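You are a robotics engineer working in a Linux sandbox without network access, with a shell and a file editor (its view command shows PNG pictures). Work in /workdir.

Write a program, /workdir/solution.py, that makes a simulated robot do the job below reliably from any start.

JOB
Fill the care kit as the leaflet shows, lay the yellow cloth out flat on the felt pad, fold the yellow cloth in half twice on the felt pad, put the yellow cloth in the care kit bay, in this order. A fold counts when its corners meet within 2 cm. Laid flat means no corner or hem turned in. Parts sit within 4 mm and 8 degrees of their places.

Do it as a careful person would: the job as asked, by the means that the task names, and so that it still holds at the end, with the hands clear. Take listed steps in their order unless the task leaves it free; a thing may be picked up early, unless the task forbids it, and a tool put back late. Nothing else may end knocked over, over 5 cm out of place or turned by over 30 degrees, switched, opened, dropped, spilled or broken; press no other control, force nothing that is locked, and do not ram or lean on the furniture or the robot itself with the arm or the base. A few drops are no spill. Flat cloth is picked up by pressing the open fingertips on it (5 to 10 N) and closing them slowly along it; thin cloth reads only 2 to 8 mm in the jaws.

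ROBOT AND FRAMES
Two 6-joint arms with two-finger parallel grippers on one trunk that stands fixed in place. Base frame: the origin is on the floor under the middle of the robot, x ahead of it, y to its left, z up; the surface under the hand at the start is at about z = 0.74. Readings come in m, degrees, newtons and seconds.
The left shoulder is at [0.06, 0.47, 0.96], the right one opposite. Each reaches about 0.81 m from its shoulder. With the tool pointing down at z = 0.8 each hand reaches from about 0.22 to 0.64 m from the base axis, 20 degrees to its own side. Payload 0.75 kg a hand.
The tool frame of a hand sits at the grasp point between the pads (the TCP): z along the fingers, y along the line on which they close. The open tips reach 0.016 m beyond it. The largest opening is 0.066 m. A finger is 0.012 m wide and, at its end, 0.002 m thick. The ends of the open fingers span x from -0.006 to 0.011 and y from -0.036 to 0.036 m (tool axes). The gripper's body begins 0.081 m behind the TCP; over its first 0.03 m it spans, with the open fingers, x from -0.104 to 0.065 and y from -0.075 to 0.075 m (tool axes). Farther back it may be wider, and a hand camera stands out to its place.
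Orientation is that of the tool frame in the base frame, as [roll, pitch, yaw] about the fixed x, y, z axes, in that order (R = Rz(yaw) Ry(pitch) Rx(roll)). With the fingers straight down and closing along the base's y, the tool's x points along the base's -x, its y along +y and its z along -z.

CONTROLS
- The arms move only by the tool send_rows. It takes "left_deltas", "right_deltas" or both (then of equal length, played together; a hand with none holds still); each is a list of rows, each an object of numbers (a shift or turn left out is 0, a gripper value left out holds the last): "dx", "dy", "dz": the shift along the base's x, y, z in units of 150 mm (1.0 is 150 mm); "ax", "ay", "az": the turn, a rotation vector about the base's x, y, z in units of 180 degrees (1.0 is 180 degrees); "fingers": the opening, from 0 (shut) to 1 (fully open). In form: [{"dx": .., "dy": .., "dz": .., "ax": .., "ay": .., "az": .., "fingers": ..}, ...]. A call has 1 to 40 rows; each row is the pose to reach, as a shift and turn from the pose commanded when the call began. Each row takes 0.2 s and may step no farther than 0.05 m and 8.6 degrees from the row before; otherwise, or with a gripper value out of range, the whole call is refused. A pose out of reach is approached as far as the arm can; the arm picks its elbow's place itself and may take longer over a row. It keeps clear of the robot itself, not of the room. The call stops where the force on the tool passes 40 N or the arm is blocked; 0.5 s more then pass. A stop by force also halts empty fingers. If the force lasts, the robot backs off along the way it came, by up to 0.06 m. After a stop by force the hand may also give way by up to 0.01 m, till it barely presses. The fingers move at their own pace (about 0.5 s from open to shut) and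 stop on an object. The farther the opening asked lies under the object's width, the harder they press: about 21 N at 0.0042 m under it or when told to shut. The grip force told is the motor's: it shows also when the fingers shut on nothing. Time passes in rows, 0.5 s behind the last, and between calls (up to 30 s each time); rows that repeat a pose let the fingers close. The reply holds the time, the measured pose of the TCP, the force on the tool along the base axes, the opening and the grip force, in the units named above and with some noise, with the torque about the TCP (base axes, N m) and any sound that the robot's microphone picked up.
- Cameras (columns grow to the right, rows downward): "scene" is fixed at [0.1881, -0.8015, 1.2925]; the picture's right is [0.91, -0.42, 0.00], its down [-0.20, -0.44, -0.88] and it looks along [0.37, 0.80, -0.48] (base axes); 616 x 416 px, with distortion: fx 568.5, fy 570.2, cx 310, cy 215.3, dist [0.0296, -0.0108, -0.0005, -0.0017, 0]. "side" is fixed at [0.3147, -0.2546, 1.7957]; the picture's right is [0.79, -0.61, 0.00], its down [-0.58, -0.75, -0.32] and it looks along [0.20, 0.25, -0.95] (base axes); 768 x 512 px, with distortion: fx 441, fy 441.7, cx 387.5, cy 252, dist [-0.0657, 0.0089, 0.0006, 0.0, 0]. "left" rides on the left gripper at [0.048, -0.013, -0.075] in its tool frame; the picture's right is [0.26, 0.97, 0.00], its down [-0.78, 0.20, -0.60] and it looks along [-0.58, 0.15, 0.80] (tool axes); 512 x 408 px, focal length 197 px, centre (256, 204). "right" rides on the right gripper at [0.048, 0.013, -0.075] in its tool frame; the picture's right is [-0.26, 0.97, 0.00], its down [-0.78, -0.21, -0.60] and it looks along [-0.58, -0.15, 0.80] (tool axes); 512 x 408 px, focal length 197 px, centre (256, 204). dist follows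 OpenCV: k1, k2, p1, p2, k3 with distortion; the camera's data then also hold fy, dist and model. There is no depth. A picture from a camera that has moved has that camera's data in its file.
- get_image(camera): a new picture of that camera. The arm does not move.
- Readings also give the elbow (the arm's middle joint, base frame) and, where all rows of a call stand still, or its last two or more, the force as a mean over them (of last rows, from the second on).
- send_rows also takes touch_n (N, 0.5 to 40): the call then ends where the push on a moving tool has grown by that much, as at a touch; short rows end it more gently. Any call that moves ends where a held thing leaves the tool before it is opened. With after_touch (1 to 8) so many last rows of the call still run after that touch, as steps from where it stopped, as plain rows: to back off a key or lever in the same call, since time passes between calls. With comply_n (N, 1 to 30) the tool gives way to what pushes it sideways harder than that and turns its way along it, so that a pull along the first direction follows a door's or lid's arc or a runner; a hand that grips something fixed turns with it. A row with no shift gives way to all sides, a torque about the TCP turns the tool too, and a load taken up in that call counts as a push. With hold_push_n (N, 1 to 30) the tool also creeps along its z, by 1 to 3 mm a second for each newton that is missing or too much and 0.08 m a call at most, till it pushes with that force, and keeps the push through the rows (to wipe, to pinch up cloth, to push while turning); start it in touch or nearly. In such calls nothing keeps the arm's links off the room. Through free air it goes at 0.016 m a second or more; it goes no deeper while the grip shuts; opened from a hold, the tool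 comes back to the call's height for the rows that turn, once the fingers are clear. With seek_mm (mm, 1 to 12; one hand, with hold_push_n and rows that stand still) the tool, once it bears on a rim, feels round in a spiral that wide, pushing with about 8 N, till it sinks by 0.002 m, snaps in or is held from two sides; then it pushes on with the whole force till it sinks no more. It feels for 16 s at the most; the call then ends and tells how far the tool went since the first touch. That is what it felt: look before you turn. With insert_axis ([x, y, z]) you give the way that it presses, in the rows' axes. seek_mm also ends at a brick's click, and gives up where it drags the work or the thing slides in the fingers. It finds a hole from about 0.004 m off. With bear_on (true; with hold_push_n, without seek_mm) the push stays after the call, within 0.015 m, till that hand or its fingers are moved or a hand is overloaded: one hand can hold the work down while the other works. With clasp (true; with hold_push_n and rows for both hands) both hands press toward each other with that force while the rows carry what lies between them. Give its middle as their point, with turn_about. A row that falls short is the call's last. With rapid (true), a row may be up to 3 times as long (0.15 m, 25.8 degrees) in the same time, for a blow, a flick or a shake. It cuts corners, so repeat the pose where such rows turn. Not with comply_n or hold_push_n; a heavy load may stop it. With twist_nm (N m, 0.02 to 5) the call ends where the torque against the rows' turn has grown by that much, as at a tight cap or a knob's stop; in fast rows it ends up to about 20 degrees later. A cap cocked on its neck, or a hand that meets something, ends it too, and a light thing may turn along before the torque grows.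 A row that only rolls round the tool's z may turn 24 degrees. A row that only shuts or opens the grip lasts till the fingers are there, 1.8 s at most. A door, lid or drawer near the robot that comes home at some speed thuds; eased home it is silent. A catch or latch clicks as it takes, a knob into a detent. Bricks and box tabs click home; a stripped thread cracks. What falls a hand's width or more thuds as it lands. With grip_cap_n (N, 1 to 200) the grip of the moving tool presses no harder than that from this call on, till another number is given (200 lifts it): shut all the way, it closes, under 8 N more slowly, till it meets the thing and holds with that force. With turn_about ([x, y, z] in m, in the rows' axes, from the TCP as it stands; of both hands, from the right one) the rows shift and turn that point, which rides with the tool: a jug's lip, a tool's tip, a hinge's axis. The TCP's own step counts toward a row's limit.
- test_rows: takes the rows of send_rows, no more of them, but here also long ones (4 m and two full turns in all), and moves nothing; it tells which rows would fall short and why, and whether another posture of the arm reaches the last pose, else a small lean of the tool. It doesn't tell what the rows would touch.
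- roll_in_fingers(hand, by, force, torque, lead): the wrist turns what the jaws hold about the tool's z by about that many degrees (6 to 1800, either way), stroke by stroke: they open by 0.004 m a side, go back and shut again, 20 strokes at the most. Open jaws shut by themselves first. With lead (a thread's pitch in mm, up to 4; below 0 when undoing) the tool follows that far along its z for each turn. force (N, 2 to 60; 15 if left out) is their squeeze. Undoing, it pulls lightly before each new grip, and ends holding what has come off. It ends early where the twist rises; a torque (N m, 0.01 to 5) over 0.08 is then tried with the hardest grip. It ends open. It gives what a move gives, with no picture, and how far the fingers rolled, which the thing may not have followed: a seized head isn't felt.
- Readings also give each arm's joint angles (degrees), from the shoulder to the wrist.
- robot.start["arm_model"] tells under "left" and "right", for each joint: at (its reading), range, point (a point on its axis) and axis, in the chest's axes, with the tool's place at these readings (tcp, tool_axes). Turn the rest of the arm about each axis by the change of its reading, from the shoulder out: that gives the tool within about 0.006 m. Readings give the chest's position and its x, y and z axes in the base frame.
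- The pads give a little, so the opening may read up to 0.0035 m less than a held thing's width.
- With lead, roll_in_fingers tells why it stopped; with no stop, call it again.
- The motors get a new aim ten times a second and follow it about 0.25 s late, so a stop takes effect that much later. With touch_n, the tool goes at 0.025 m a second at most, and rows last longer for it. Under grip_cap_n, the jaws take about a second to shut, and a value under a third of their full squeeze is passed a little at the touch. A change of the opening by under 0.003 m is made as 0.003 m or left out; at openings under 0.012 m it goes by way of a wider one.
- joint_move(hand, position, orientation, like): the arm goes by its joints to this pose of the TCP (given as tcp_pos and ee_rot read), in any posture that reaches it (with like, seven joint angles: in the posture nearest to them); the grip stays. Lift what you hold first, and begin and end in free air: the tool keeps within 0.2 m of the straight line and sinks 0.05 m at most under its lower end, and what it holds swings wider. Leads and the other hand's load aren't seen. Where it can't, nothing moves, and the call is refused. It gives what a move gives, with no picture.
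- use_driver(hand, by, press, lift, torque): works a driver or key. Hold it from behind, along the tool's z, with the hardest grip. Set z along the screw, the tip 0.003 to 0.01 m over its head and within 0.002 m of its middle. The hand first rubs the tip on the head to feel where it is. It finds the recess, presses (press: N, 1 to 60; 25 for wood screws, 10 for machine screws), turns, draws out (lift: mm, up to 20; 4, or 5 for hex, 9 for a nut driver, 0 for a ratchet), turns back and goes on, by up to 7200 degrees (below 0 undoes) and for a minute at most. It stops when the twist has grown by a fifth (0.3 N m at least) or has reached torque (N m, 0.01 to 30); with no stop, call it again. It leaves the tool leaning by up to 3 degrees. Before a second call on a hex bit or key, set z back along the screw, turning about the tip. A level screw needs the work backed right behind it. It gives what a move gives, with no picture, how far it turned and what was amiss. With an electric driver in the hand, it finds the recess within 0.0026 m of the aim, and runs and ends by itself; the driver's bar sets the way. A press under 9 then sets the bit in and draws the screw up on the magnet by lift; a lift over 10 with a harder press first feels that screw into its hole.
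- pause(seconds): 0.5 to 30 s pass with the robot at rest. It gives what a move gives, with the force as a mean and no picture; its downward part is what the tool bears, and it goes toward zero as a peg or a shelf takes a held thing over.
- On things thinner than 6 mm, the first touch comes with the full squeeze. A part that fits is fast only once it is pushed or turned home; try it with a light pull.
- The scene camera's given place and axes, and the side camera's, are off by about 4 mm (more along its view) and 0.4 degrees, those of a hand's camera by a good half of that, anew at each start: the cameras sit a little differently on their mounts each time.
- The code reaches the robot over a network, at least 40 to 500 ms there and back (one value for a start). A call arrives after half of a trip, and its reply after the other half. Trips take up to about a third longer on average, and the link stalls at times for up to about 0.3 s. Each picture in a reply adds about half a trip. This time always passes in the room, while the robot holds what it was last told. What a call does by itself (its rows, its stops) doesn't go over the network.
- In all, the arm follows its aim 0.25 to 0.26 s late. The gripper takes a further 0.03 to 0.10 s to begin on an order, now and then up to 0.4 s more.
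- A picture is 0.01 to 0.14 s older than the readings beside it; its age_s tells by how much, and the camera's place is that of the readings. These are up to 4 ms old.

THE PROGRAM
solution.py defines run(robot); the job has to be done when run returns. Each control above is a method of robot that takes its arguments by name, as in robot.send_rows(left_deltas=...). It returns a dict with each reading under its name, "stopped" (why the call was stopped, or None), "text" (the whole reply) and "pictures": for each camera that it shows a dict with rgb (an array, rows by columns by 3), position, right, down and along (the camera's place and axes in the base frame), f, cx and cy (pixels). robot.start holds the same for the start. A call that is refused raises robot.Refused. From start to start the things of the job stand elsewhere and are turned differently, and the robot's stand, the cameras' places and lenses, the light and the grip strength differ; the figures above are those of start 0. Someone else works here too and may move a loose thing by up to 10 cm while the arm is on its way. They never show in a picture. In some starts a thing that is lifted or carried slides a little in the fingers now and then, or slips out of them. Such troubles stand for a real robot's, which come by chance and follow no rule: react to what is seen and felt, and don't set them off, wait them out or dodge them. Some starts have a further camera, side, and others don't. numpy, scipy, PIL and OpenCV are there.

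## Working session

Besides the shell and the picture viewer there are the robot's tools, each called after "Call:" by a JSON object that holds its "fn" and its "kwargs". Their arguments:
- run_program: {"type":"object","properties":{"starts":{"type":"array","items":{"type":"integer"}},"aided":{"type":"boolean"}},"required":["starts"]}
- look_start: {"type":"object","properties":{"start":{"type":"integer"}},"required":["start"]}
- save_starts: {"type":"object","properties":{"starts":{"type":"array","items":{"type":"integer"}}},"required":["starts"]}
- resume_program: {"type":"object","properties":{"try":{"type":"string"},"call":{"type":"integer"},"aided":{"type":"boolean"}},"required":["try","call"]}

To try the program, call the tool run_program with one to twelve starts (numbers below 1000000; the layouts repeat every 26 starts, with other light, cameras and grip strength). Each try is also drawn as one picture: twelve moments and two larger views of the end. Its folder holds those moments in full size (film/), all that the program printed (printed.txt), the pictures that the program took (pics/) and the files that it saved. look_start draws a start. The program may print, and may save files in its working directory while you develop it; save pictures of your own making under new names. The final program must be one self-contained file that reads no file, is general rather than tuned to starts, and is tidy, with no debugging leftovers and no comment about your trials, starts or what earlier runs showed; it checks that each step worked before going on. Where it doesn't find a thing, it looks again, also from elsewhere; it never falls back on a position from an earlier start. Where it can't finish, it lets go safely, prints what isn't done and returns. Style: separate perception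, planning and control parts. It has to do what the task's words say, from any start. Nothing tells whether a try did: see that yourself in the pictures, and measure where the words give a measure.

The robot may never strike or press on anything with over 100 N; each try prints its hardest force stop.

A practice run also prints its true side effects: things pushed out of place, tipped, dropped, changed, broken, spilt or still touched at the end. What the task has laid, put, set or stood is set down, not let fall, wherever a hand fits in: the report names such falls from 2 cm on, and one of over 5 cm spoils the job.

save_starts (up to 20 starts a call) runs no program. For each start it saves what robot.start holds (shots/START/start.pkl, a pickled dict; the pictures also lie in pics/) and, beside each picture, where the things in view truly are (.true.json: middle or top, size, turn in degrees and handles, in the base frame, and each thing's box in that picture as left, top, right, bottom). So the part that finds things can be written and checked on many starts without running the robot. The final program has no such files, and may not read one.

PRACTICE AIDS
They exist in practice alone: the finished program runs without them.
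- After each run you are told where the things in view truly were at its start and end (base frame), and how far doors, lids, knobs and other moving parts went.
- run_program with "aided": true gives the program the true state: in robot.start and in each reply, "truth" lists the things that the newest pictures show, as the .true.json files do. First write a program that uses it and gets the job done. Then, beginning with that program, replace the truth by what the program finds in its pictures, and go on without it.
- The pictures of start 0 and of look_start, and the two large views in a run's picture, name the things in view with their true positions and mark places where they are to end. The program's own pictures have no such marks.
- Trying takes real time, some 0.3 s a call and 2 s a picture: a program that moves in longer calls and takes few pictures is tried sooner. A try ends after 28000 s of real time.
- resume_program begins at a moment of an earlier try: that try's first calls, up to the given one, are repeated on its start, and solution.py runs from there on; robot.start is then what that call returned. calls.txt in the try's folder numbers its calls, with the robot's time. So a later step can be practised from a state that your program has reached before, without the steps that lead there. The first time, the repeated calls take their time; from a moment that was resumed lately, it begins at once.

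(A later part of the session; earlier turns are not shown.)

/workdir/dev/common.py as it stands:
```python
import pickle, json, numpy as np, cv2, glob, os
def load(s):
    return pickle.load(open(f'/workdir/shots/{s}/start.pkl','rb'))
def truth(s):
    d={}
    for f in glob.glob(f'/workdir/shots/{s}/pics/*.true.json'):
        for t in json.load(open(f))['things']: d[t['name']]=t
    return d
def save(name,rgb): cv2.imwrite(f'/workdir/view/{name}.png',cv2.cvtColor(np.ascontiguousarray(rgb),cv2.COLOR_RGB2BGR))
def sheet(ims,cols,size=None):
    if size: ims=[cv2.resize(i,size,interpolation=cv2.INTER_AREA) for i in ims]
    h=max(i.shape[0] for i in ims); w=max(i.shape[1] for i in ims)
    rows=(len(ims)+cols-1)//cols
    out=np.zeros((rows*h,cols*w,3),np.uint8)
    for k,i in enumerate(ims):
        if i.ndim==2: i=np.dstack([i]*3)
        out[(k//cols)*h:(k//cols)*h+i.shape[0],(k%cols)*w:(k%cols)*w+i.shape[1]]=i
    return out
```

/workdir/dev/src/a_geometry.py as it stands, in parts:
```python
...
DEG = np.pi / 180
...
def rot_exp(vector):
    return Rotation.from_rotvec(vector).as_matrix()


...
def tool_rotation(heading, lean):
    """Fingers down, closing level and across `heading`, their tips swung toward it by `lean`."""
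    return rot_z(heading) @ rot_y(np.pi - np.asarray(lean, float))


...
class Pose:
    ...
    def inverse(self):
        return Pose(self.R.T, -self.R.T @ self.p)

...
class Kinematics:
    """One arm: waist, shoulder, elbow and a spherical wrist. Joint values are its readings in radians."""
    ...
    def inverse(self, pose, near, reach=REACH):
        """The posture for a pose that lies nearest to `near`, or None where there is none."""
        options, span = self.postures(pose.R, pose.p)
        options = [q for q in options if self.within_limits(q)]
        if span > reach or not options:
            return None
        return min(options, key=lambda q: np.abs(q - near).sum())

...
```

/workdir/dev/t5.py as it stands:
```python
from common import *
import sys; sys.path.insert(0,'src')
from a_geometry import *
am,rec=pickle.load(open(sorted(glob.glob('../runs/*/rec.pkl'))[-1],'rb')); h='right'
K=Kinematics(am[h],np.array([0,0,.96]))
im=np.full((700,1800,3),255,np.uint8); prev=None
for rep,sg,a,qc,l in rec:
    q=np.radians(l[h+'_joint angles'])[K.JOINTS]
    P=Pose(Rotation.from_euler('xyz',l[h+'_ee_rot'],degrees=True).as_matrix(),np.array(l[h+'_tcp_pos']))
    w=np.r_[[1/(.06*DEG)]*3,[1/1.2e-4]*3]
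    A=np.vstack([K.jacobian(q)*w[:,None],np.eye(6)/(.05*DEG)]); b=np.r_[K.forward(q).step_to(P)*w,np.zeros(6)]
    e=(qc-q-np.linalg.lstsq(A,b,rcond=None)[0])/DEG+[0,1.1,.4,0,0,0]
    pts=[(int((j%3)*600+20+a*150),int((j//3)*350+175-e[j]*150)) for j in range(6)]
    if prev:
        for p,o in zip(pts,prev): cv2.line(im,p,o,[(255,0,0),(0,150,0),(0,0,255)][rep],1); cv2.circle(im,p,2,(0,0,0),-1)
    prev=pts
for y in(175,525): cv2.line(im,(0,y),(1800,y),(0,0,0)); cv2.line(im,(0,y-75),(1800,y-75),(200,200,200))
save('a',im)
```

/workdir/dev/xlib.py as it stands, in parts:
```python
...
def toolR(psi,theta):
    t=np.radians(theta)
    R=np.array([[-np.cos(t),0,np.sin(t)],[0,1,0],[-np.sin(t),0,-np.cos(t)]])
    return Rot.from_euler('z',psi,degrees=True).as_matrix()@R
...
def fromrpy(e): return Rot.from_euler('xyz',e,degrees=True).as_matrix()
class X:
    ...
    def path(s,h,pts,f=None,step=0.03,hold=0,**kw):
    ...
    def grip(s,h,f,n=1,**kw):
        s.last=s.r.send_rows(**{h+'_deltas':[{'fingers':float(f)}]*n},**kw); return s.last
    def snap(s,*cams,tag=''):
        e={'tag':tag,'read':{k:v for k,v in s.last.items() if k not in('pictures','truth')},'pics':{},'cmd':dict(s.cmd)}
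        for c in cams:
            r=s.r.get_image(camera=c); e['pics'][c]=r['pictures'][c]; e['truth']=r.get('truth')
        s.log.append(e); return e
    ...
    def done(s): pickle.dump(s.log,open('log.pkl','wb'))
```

Call:
{"fn": "run_program", "kwargs": {"starts": [2]}}

```text
start 2: the program ran to its end; ended at 133 s after 134 calls; force stops 0; side effects: none; picture: runs/008_start2/film.png
truly, at the start (base frame, m): care kit tray middle [0.493, -0.066, 0.753], turned -86.0 degrees; small oil bottle middle [0.761, -0.21, 0.783], turned -106.0 degrees; beeswax tin middle [0.686, -0.246, 0.752], turned -94.0 degrees; round wax dauber middle [0.613, -0.239, 0.776], turned -73.0 degrees; cork rubbing block middle [0.578, -0.328, 0.756], turned -51.0 degrees; cream filler stick middle [0.425, -0.289, 0.774], turned -64.0 degrees; orange filler stick middle [0.44, -0.225, 0.774], turned -64.0 degrees; red filler stick middle [0.462, -0.27, 0.774], turned -64.0 degrees; black filler stick middle [0.403, -0.244, 0.774], turned -64.0 degrees; yellow cloth middle [0.54, 0.29, 0.763], its own corners [[0.505, 0.279, 0.744], [0.56, 0.209, 0.744], [0.48, 0.26, 0.769], [0.612, 0.382, 0.748]], 20% lying open; felt pad top [0.555, 0.265, 0.743], turned -90.0 degrees; care kit bay top [0.439, -0.07, 0.746], turned -86.0 degrees
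truly, at the end (base frame, m): care kit tray middle [0.493, -0.066, 0.753], turned -86.0 degrees; small oil bottle middle [0.761, -0.21, 0.783], turned -106.0 degrees; beeswax tin middle [0.686, -0.246, 0.752], turned -94.0 degrees; round wax dauber middle [0.613, -0.239, 0.776], turned -73.0 degrees; cork rubbing block middle [0.578, -0.328, 0.756], turned -51.0 degrees; cream filler stick middle [0.425, -0.289, 0.774], turned -64.0 degrees; orange filler stick middle [0.44, -0.225, 0.774], turned -64.0 degrees; red filler stick middle [0.462, -0.27, 0.774], turned -64.0 degrees; black filler stick middle [0.403, -0.244, 0.774], turned -64.0 degrees; yellow cloth middle [0.54, 0.29, 0.763], its own corners [[0.505, 0.279, 0.744], [0.56, 0.209, 0.744], [0.48, 0.26, 0.769], [0.612, 0.382, 0.748]], 20% lying open; felt pad top [0.555, 0.265, 0.743], turned -90.0 degrees; care kit bay top [0.439, -0.07, 0.746], turned -86.0 degrees; wax stick block middle [0.433, -0.257, 0.749], turned -64.0 degrees; leaflet middle [0.848, 0.083, 0.873], turned -95.0 degrees
```

```bash
cd /workdir/dev; python3 t5.py
```

```text
(no output)
```

View /workdir/view/a.png

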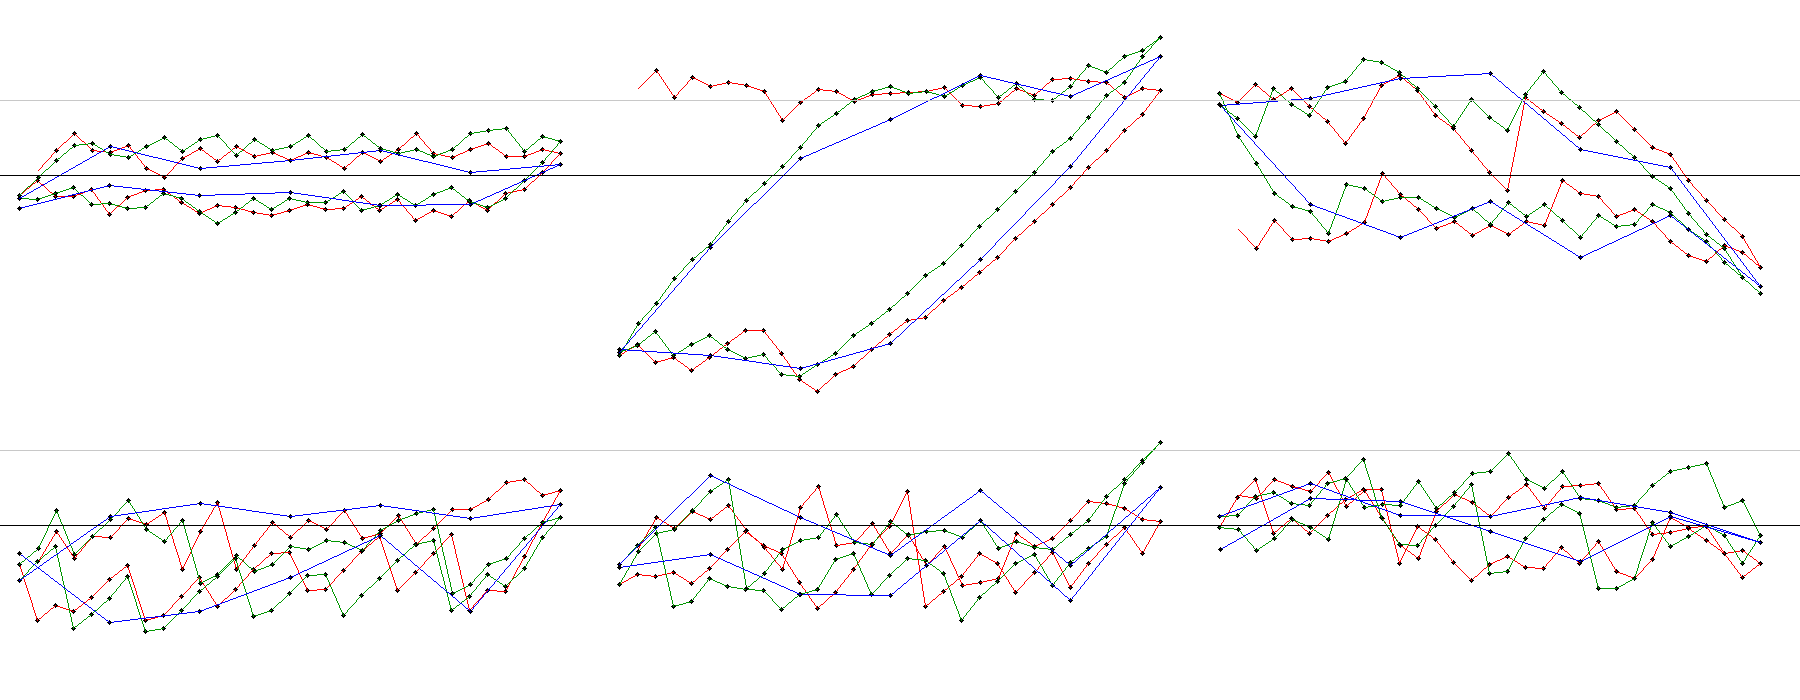

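```bash
cd /workdir; cat > solution.py <<'E'
import sys; sys.path.insert(0,'/workdir/dev'); sys.path.insert(0,'/workdir/dev/src')
from xlib import *
from a_geometry import *
def run(robot):
    x=X(robot); h='right'
    K=Kinematics(robot.start['arm_model'][h],np.array([0,0,.96]))
    x.jm('left',[0.35,0.47,1.02],toolR(0,0))
    def jm(h,p,psi,th):
        P=Pose(tool_rotation(psi*DEG,th*DEG),np.array(p)); t=K.inverse(P,np.array([0,0,0,0,1,0]))
        x.jm(h,P.p,P.R,np.insert(np.degrees(t),2,0).tolist() if h=='right' else None); x.last=robot.pause(seconds=0.5)
    for psi in(52,142,-38,-128):
        jm(h,[0.42,-0.40,0.90],psi,0); x.snap('scene',tag='body')
    jm(h,[0.5,-0.12,0.86],0,0)
    jm(h,[0.62,-0.12,0.9],30,35)
    for f in(1,.8,.6,.4,.2,0):
        x.grip(h,f,n=2); x.snap(h,tag='fing')
    x.grip(h,1)
    x.jm('right',[0.35,-0.47,1.02],toolR(0,0))
    x.jm('left',[0.62,0.2,0.9],toolR(-10,35))
    for f in(1,.6,.2):
        x.grip('left',f,n=2); x.snap('left',tag='fing')
    x.done()
E
cat > dev/t6.py <<'E'
from common import *
L=pickle.load(open(sorted(glob.glob('../runs/*/log.pkl'))[-1],'rb'))
g=lambda im:(255*(im/255.)**.6).astype(np.uint8)
ims=[]
for e in L[:4]:
    p=e['pics']['scene']; im=g(p['rgb']); Rr=np.array([p['right'],p['down'],p['along']])
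    from xlib import fromrpy
    R=fromrpy(e['read']['right_ee_rot']); t=np.array(e['read']['right_tcp_pos'])
    ax=0 if len(ims) in(1,2) else 1
    u,v=np.meshgrid(np.arange(-.14,.14,.0006),np.arange(-.28,.04,.0006))
    P=np.zeros(u.shape+(3,)); P[...,ax]=u; P[...,2]=v; P=P@R.T+t
    K=np.array([[p['f'],0,p['cx']],[0,p['fy'],p['cy']],[0,0,1]])
    q=cv2.projectPoints(P.reshape(-1,3),cv2.Rodrigues(Rr)[0],-Rr@p['position'],K,p['dist'])[0].reshape(*u.shape,2).astype(np.float32)
    o=cv2.remap(im,q[...,0],q[...,1],cv2.INTER_CUBIC)
    for a in np.arange(-.12,.13,.02):
        for b in np.arange(-.26,.03,.02): cv2.circle(o,(int((a+.14)/.0006),int((b+.28)/.0006)),3 if abs(a)<1e-6 and abs(b)<1e-6 else 1,(255,0,0),-1)
    ims.append(o); print(Rr@R, (t-p['position'])@Rr.T)
save('a',sheet(ims,4))
save('b',sheet([g(list(e['pics'].values())[0]['rgb']) for e in L[4:]],3))
E
```

```text
(no output)
```

Call:
{"fn": "run_program", "kwargs": {"starts": [5]}}

```text
start 5: the program ran to its end; ended at 37 s after 38 calls; force stops 0; side effects: none; picture: runs/009_start5/film.png
truly, at the start (base frame, m): care kit tray middle [0.518, -0.095, 0.753], turned -93.0 degrees; small oil bottle middle [0.682, -0.248, 0.783], turned -70.0 degrees; beeswax tin middle [0.628, -0.343, 0.752], turned -80.0 degrees; round wax dauber middle [0.541, -0.276, 0.776], turned -91.0 degrees; cork rubbing block middle [0.523, -0.351, 0.756], turned -86.0 degrees; cream filler stick middle [0.42, -0.332, 0.774], turned -96.0 degrees; orange filler stick middle [0.466, -0.286, 0.774], turned -96.0 degrees; red filler stick middle [0.461, -0.336, 0.774], turned -96.0 degrees; black filler stick middle [0.425, -0.282, 0.774], turned -96.0 degrees; yellow cloth middle [0.54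, 0.24, 0.763], its own corners [[0.505, 0.229, 0.744], [0.56, 0.159, 0.744], [0.48, 0.21, 0.769], [0.612, 0.332, 0.748]], 20% lying open; felt pad top [0.555, 0.215, 0.743], turned -90.0 degrees; care kit bay top [0.464, -0.092, 0.746], turned -93.0 degrees; wax stick block middle [0.443, -0.309, 0.749], turned -96.0 degrees
truly, at the end (base frame, m): care kit tray middle [0.518, -0.095, 0.753], turned -93.0 degrees; small oil bottle middle [0.682, -0.248, 0.783], turned -70.0 degrees; beeswax tin middle [0.628, -0.343, 0.752], turned -80.0 degrees; round wax dauber middle [0.541, -0.276, 0.776], turned -91.0 degrees; cork rubbing block middle [0.523, -0.351, 0.756], turned -86.0 degrees; cream filler stick middle [0.42, -0.332, 0.774], turned -96.0 degrees; orange filler stick middle [0.466, -0.286, 0.774], turned -96.0 degrees; red filler stick middle [0.461, -0.336, 0.774], turned -96.0 degrees; black filler stick middle [0.425, -0.282, 0.774], turned -96.0 degrees; yellow cloth middle [0.54, 0.24, 0.763], its own corners [[0.505, 0.229, 0.744], [0.56, 0.159, 0.744], [0.48, 0.21, 0.769], [0.612, 0.332, 0.748]], 20% lying open; felt pad top [0.555, 0.215, 0.743], turned -90.0 degrees; care kit bay top [0.464, -0.092, 0.746], turned -93.0 degrees; leaflet middle [0.844, 0.111, 0.873], turned -91.0 degrees; wax stick block middle [0.443, -0.309, 0.749], turned -96.0 degrees
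```

```bash
cd /workdir/dev; python3 t6.py >/dev/null
```

```text
(no output)
```

View /workdir/view/a.png

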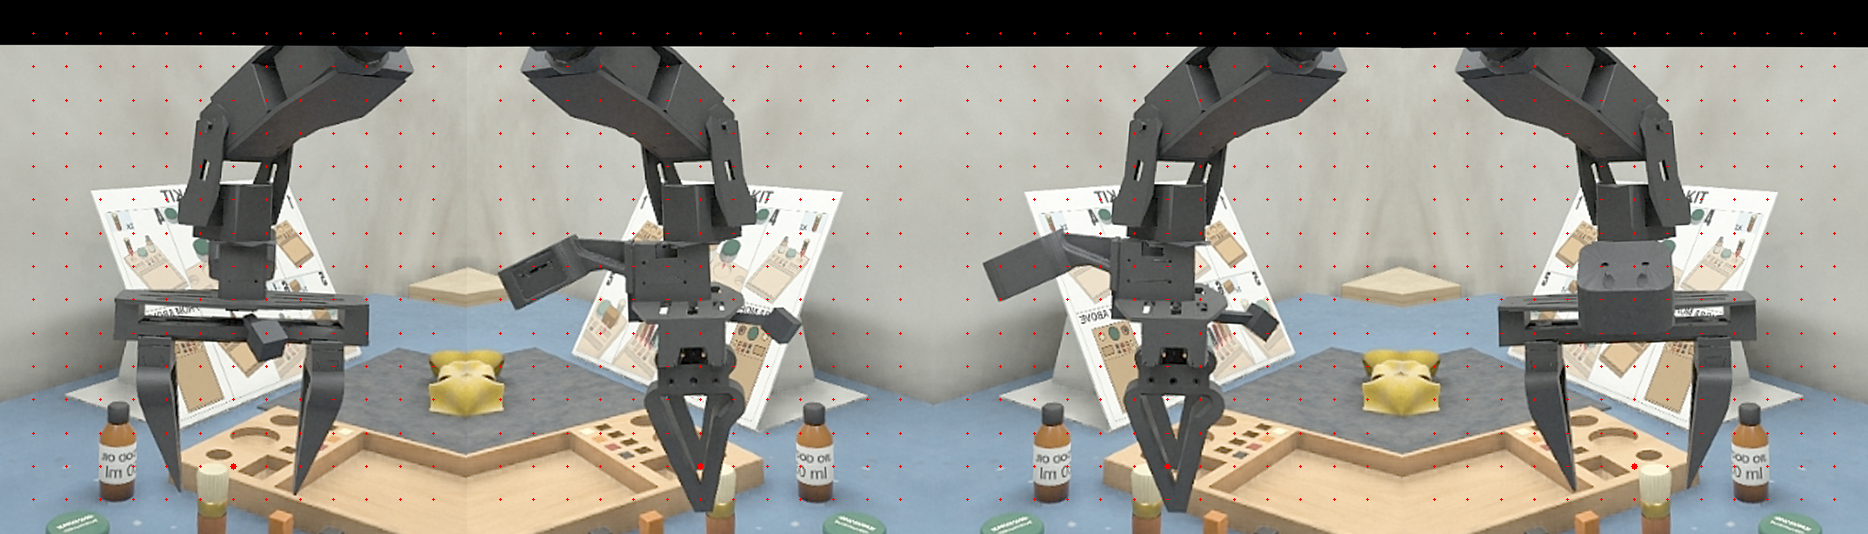

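View /workdir/view/b.png

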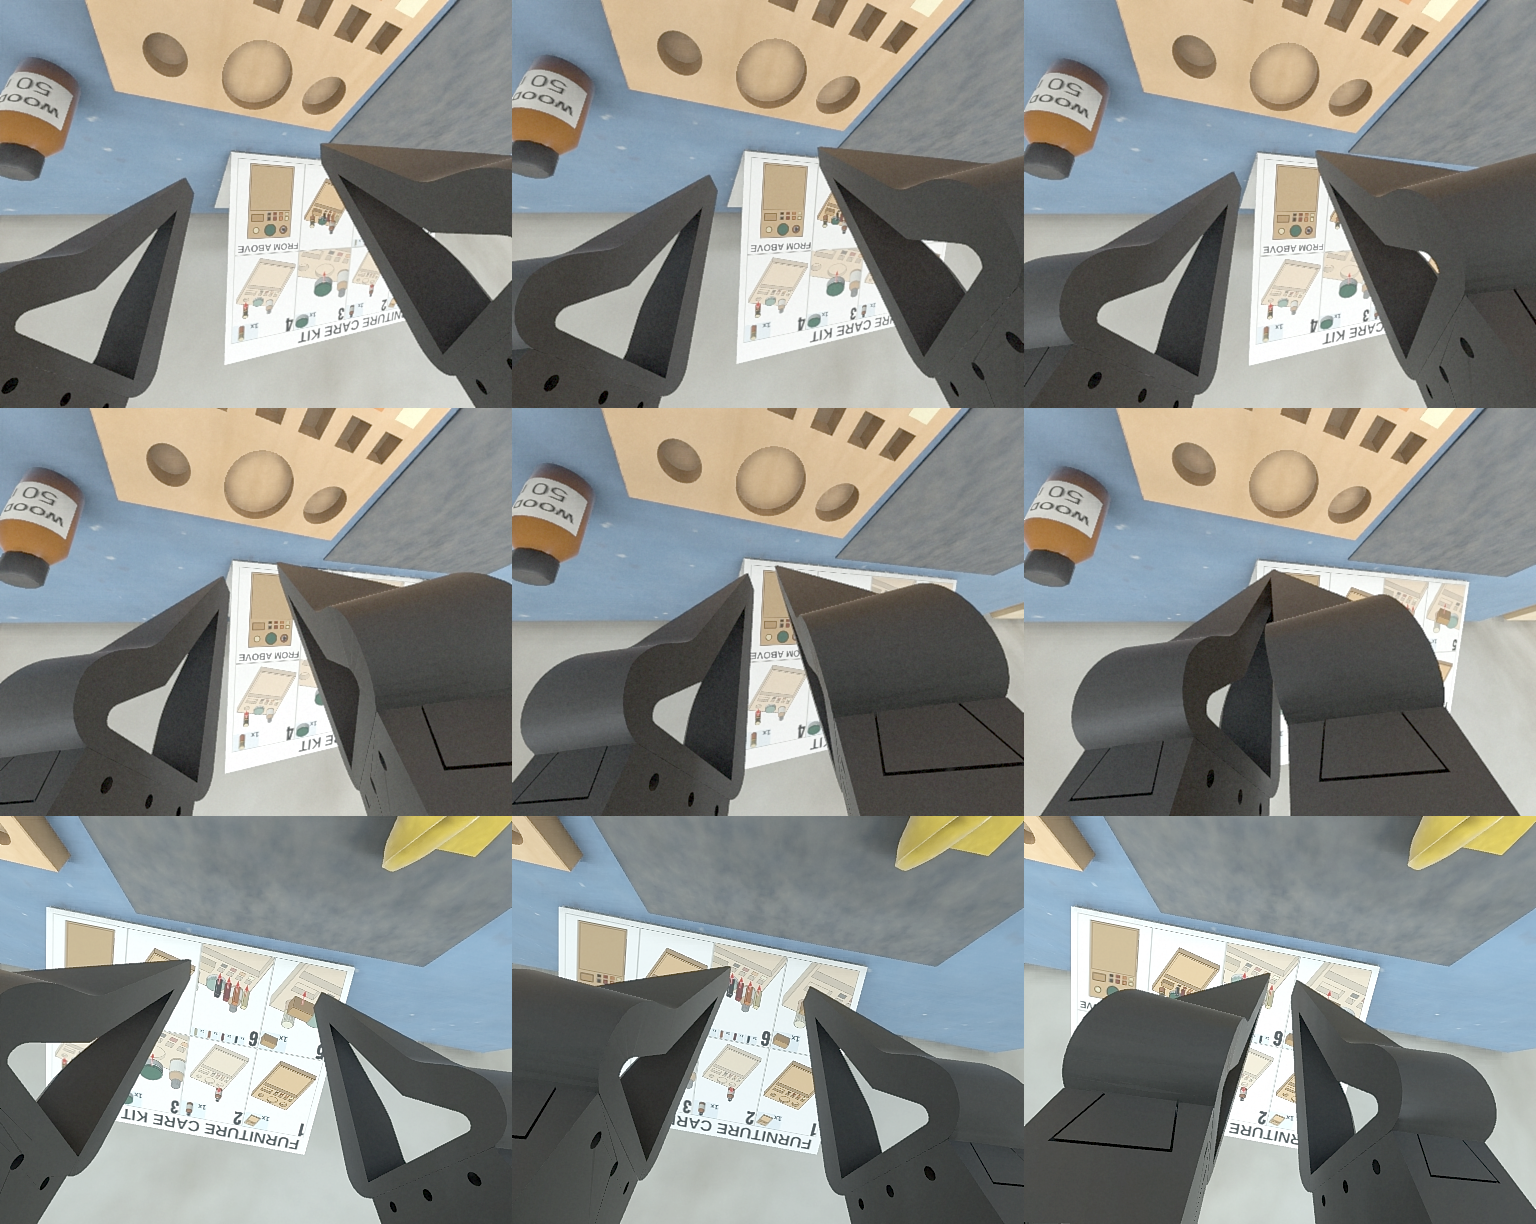

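```bash
cd /workdir/dev; cat > t7.py <<'E'
from common import *
np.set_printoptions(precision=2,suppress=True,linewidth=170)
def blue(im):
    im=im.astype(float); m=(im[...,2]>1.25*im[...,0])&(im[...,2]>70); return np.median(im[m],0),np.percentile(im[m][:,2],[10,90])
L=pickle.load(open('../runs/005_start5/log.pkl','rb'))
for e in L[:13]:
    im=e['pics']['right']['rgb']; print(blue(im),np.median(im[370:400,30:60].reshape(-1,3),0),blue(e['pics']['scene']['rgb'])[0])
S=sorted(int(s) for s in os.listdir('../shots'))
for s in S:
    P=load(s)['pictures']; print(s,*[blue(P[c]['rgb'])[0] for c in('left','right','scene','side')],P['scene']['model'],P['side']['model'],list(P['left']) if s==0 else '')
ims=[load(s)['pictures']['left']['rgb'] for s in S[:20]]
save('a',sheet(ims,5,(384,306)))
E
python3 t7.py
```

```text
(array([112., 144., 171.]), array([142., 180.])) [32. 32. 31.] [ 95. 122. 146.]
(array([105., 136., 163.]), array([133., 176.])) [34. 34. 31.] [ 96. 124. 148.]
(array([100., 127., 152.]), array([124., 170.])) [33. 32. 29.] [ 96. 123. 148.]
(array([ 93., 121., 147.]), array([120., 161.])) [30. 29. 26.] [ 96. 123. 147.]
(array([ 96., 125., 151.]), array([128., 161.])) [32. 31. 28.] [ 96. 124. 148.]
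(array([ 99., 127., 152.]), array([137., 157.])) [36. 34. 32.] [ 97. 124. 148.]
(array([107., 135., 160.]), array([140., 166.])) [30. 28. 24.] [ 95. 123. 147.]
(array([107., 138., 165.]), array([141., 182.])) [34. 33. 31.] [ 96. 123. 147.]
(array([110., 142., 170.]), array([152., 177.])) [28. 28. 27.] [ 96. 123. 147.]
(array([ 97., 124., 150.]), array([119., 167.])) [27. 26. 24.] [ 95. 123. 147.]
(array([113., 145., 174.]), array([137., 192.])) [30. 29. 26.] [ 97. 124. 148.]
(array([101., 132., 159.]), array([123., 180.])) [33. 33. 33.] [ 95. 123. 147.]
(array([107., 138., 166.]), array([135., 180.])) [34. 33. 31.] [ 96. 123. 148.]
0 [131. 165. 202.] [140. 171. 202.] [131. 168. 205.] [134. 170. 205.] radial radial ['position', 'right', 'down', 'along', 'f', 'cx', 'cy', 'age_s', 'rgb']
1 [101. 128. 148.] [125. 158. 181.] [111. 148. 177.] [110. 141. 166.] radial radial 
2 [119. 148. 175.] [121. 145. 168.] [124. 156. 184.] [125. 148. 169.] radial radial 
3 [118. 149. 171.] [130. 167. 190.] [119. 150. 174.] [ 94. 130. 157.] radial radial 
4 [123. 143. 154.] [124. 153. 173.] [133. 164. 185.] [114. 141. 160.] radial radial 
5 [100. 136. 166.] [111. 141. 169.] [ 92. 119. 143.] [ 93. 130. 161.] radial radial 
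6 [111. 143. 164.] [134. 164. 181.] [124. 155. 174.] [129. 159. 179.] radial radial 
7 [109. 140. 160.] [117. 148. 171.] [106. 134. 154.] [100. 131. 149.] radial radial 
8 [130. 162. 187.] [118. 147. 170.] [122. 154. 174.] [119. 151. 175.] radial radial 
9 [124. 156. 183.] [137. 165. 188.] [126. 159. 189.] [121. 151. 176.] radial radial 
10 [105. 137. 168.] [ 97. 127. 158.] [104. 139. 173.] [104. 131. 156.] radial radial 
11 [102. 134. 159.] [157. 191. 221.] [117. 153. 182.] [114. 146. 173.] radial radial 
12 [116. 147. 174.] [145. 173. 202.] [115. 147. 174.] [119. 151. 178.] radial radial 
13 [145. 170. 191.] [154. 182. 203.] [136. 169. 192.] [130. 155. 171.] radial radial 
14 [142. 179. 208.] [130. 164. 183.] [105. 134. 153.] [116. 153. 183.] radial radial 
15 [123. 157. 184.] [112. 141. 162.] [100. 133. 157.] [110. 144. 171.] radial radial 
16 [118. 147. 167.] [120. 146. 166.] [118. 148. 169.] [112. 142. 167.] radial radial 
17 [146. 176. 193.] [139. 165. 184.] [127. 155. 169.] [119. 146. 160.] radial radial 
18 [111. 147. 179.] [123. 159. 190.] [105. 145. 176.] [110. 141. 165.] radial radial 
19 [122. 156. 182.] [ 86. 113. 136.] [106. 145. 174.] [100. 130. 153.] radial radial 
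20 [125. 154. 181.] [134. 164. 190.] [129. 170. 203.] [124. 159. 186.] radial radial 
21 [103. 136. 168.] [129. 160. 187.] [102. 134. 162.] [107. 137. 161.] radial radial 
22 [142. 180. 215.] [115. 142. 166.] [106. 132. 156.] [ 98. 130. 161.] radial radial 
23 [130. 165. 182.] [168. 215. 250.] [122. 163. 194.] [140. 169. 188.] radial radial 
24 [117. 145. 168.] [118. 143. 166.] [113. 139. 162.] [134. 158. 180.] radial radial 
25 [123. 148. 167.] [132. 161. 181.] [143. 177. 200.] [111. 134. 147.] radial radial 
26 [100. 128. 158.] [119. 157. 197.] [ 98. 127. 150.] [127. 163. 197.] radial radial 
27 [137. 172. 200.] [136. 172. 204.] [ 86. 112. 133.] [111. 143. 167.] radial radial 
55 [146. 197. 241.] [161. 211. 253.] [109. 145. 177.] [154. 196. 236.] radial radial 
108 [115. 150. 185.] [121. 159. 196.] [128. 171. 215.] [130. 169. 209.] radial radial 
213 [110. 138. 159.] [105. 140. 171.] [101. 137. 161.] [123. 143. 157.] radial radial 
1000 [146. 170. 191.] [138. 166. 188.] [133. 156. 178.] [141. 168. 191.] radial radial 
5003 [109. 133. 152.] [123. 153. 180.] [109. 134. 156.] [115. 142. 164.] radial radial 
77777 [100. 126. 146.] [122. 154. 176.] [119. 148. 171.] [115. 147. 173.] radial radial 
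```

View /workdir/view/a.png

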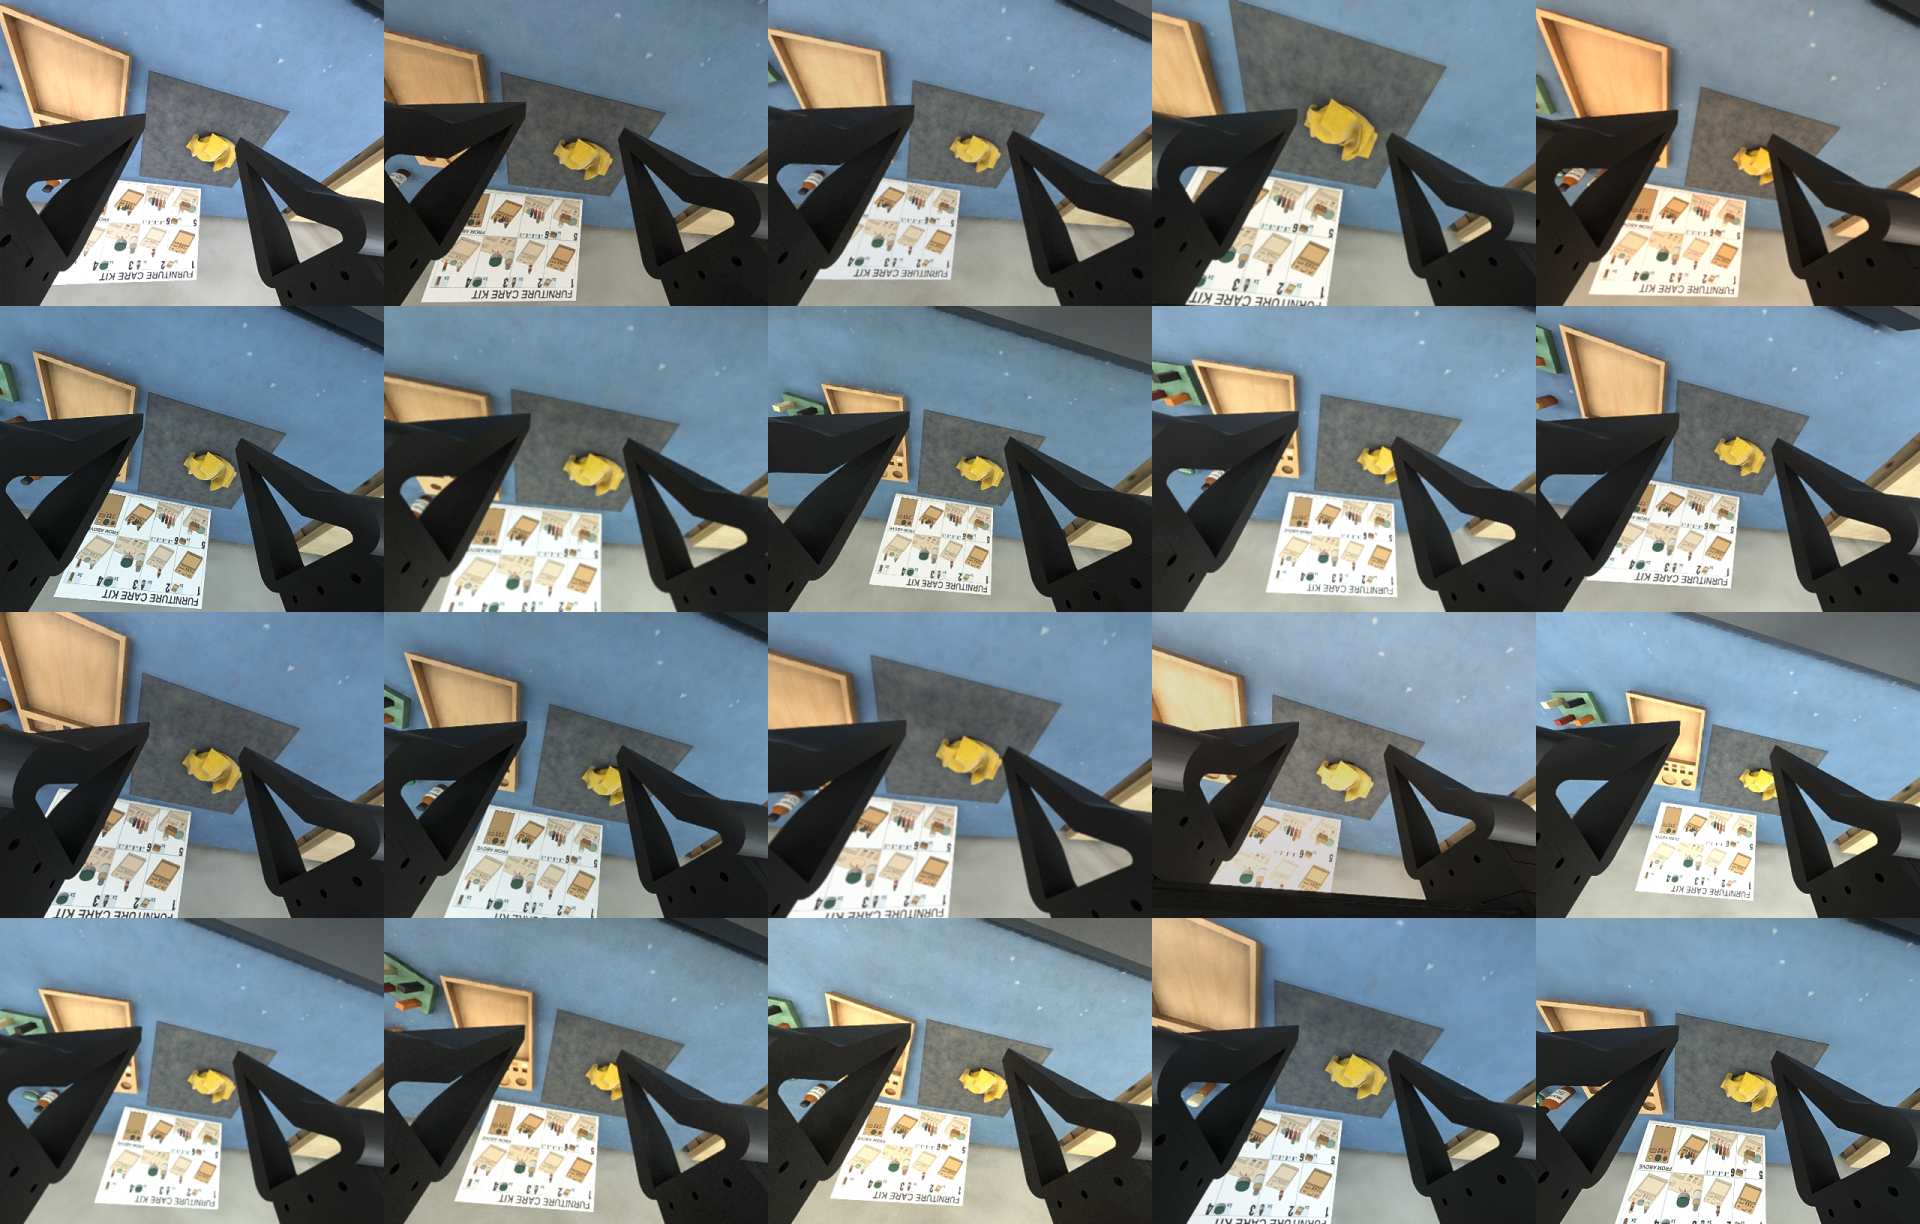

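```bash
cd /workdir/dev; cat > t8.py <<'E'
from common import *
import sys; sys.path.insert(0,'src')
from a_geometry import *
np.set_printoptions(precision=4,suppress=True,linewidth=170)
S=sorted(int(s) for s in os.listdir('../shots'))
for h in('left','right'):
    M=[]
    for s in S:
        st=load(s); p=st['pictures'][h]; am=st['arm_model'][h]
        T=Pose(np.array(am['tool_axes']).T,np.array(am['tcp'])+[0,0,.96]); C=Pose(np.array([p['right'],p['down'],p['along']]).T,p['position'])
        m=T.inverse()@C; M.append(np.r_[m.p,m.R.T.ravel()])
    print(h,np.mean(M,0),np.std(M,0))
# hand-picked look at the finger outline
L=pickle.load(open('../runs/009_start5/log.pkl','rb'))
g=lambda im:(255*(im/255.)**.6).astype(np.uint8)
ims=[]
for i in(4,7):
    im=cv2.resize(g(L[i]['pics']['right']['rgb'])[120:],None,fx=2,fy=2,interpolation=cv2.INTER_CUBIC); print(L[i]['read']['right_finger_gap'])
    for x in range(0,512,50):
        for y in range(150,408,50): cv2.circle(im,(2*x,2*(y-120)),2,(255,0,0),-1)
    ims.append(im)
save('a',sheet(ims,2))
E
python3 t8.py
```

```text
left [ 0.0478 -0.0125 -0.0745  0.2559  0.9667  0.0002 -0.7756  0.2055 -0.5968 -0.577   0.1526  0.8024] [0.0006 0.0006 0.0001 0.0009 0.0003 0.0007 0.0006 0.0008 0.0007 0.0007 0.0008 0.0005]
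right [ 0.0478  0.0126 -0.0762 -0.256   0.9667  0.0001 -0.7756 -0.2053 -0.5969 -0.577  -0.1528  0.8023] [0.0007 0.0008 0.0002 0.001  0.0003 0.0008 0.0006 0.0009 0.0007 0.0008 0.0008 0.0005]
0.0659
0.0259
```

View /workdir/view/a.png

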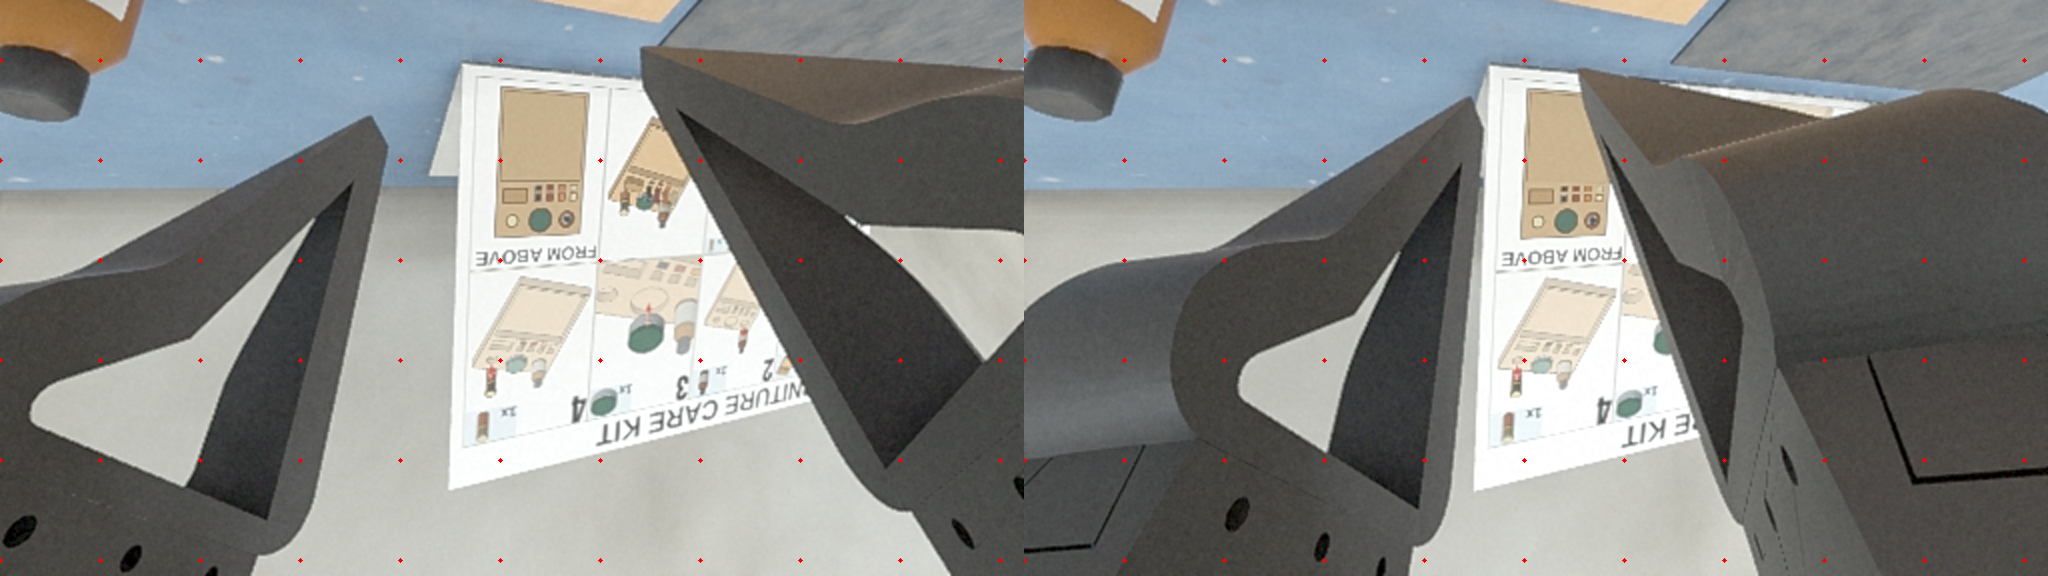

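```bash
cd /workdir/dev; cat > t9.py <<'E'
from common import *
import sys; sys.path.insert(0,'src')
from a_geometry import *
from scipy.optimize import least_squares
np.set_printoptions(precision=1,suppress=True,linewidth=170)
R=np.array([[-0.256,0.9667,0.0001],[-0.7756,-0.2053,-0.5969],[-0.577,-0.1528,0.8023]]).T
g1,g2=.0659/2,.0259/2
F={'tipnear':[(-1,g1,185.5,178),(1,g1,321,143),(-1,g2,223,168),(1,g2,277.5,154.5)],
'tipfar':[(-1,g1,193.5,193),(1,g1,321,162),(-1,g2,230,184)],
'apex':[(-1,g1,176,211.5),(1,g1,339,174.5),(-1,g2,218.5,201.5),(1,g2,289,188.5)],
'base':[(-1,g1,133,379),(1,g1,443,353.5),(-1,g2,197,373.5),(1,g2,351.5,360.5)],
'farend':[(-1,g1,156,375),(1,g1,430,360),(-1,g2,211,372),(1,g2,349,364)],
'knee':[(-1,g1,94.5,289),(1,g1,428,231),(-1,g2,165,278),(1,g2,328,252)],
'sh':[(-1,g1,88,248),(1,g1,424,182),(-1,g2,155,237),(1,g2,317,202)]}
def f(x):
    C=np.array([.0478,.0126,-.0762])+np.array([-2.35,x[0],5.05])/1000; Rr=R@rot_exp(np.array([.17,.29,.21])*DEG); o=[]
    for i,v in enumerate(F.values()):
        X=x[1+3*i:4+3*i]/1000
        for s,g,u,w in v:
            q=(np.array([X[0],s*(g+X[1]),X[2]])-C)@Rr; o+=[196.7*q[0]/q[2]+255.5-u,196.7*q[1]/q[2]+203.5-w]
    return np.array(o)
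r=least_squares(f,np.zeros(1+3*len(F))); print(r.x[0],dict(zip(F,r.x[1:].reshape(-1,3))),r.fun)
E
python3 t9.py
```

```text
-0.02236518701330839 {'tipnear': array([ 7.3,  0.9, 17.3]), 'tipfar': array([-1.2, -0. , 15.5]), 'apex': array([ 1.2,  2.3, -2.7]), 'base': array([-17. ,   7. , -55.7]), 'farend': array([-27.9,   7.8, -53.4]), 'knee': array([  9.9,   6. , -43.6]), 'sh': array([ 18.1,   6.6, -37.4])} [-0.1 -0.5 -0.4  0.6 -0.5  0.2  0.1 -0.1 -0.  -0.4 -0.2  0.5 -0.4  0.   0.2  0.3  0.1  0.8 -0.1  0.8 -0.5 -1.9  0.   0.7  0.5 -1.2  0.8  0.5 -0.1 -0.1 -1.1  4.5 -1.9
 -4.2  1.   2.5  1.1 -1.5  1.   0.6  2.2  1.3  0.9 -0.5 -1.3 -2.  -1.8  2.5 -2.7 -1.   0.5 -0.9  1.9  0.2]
```

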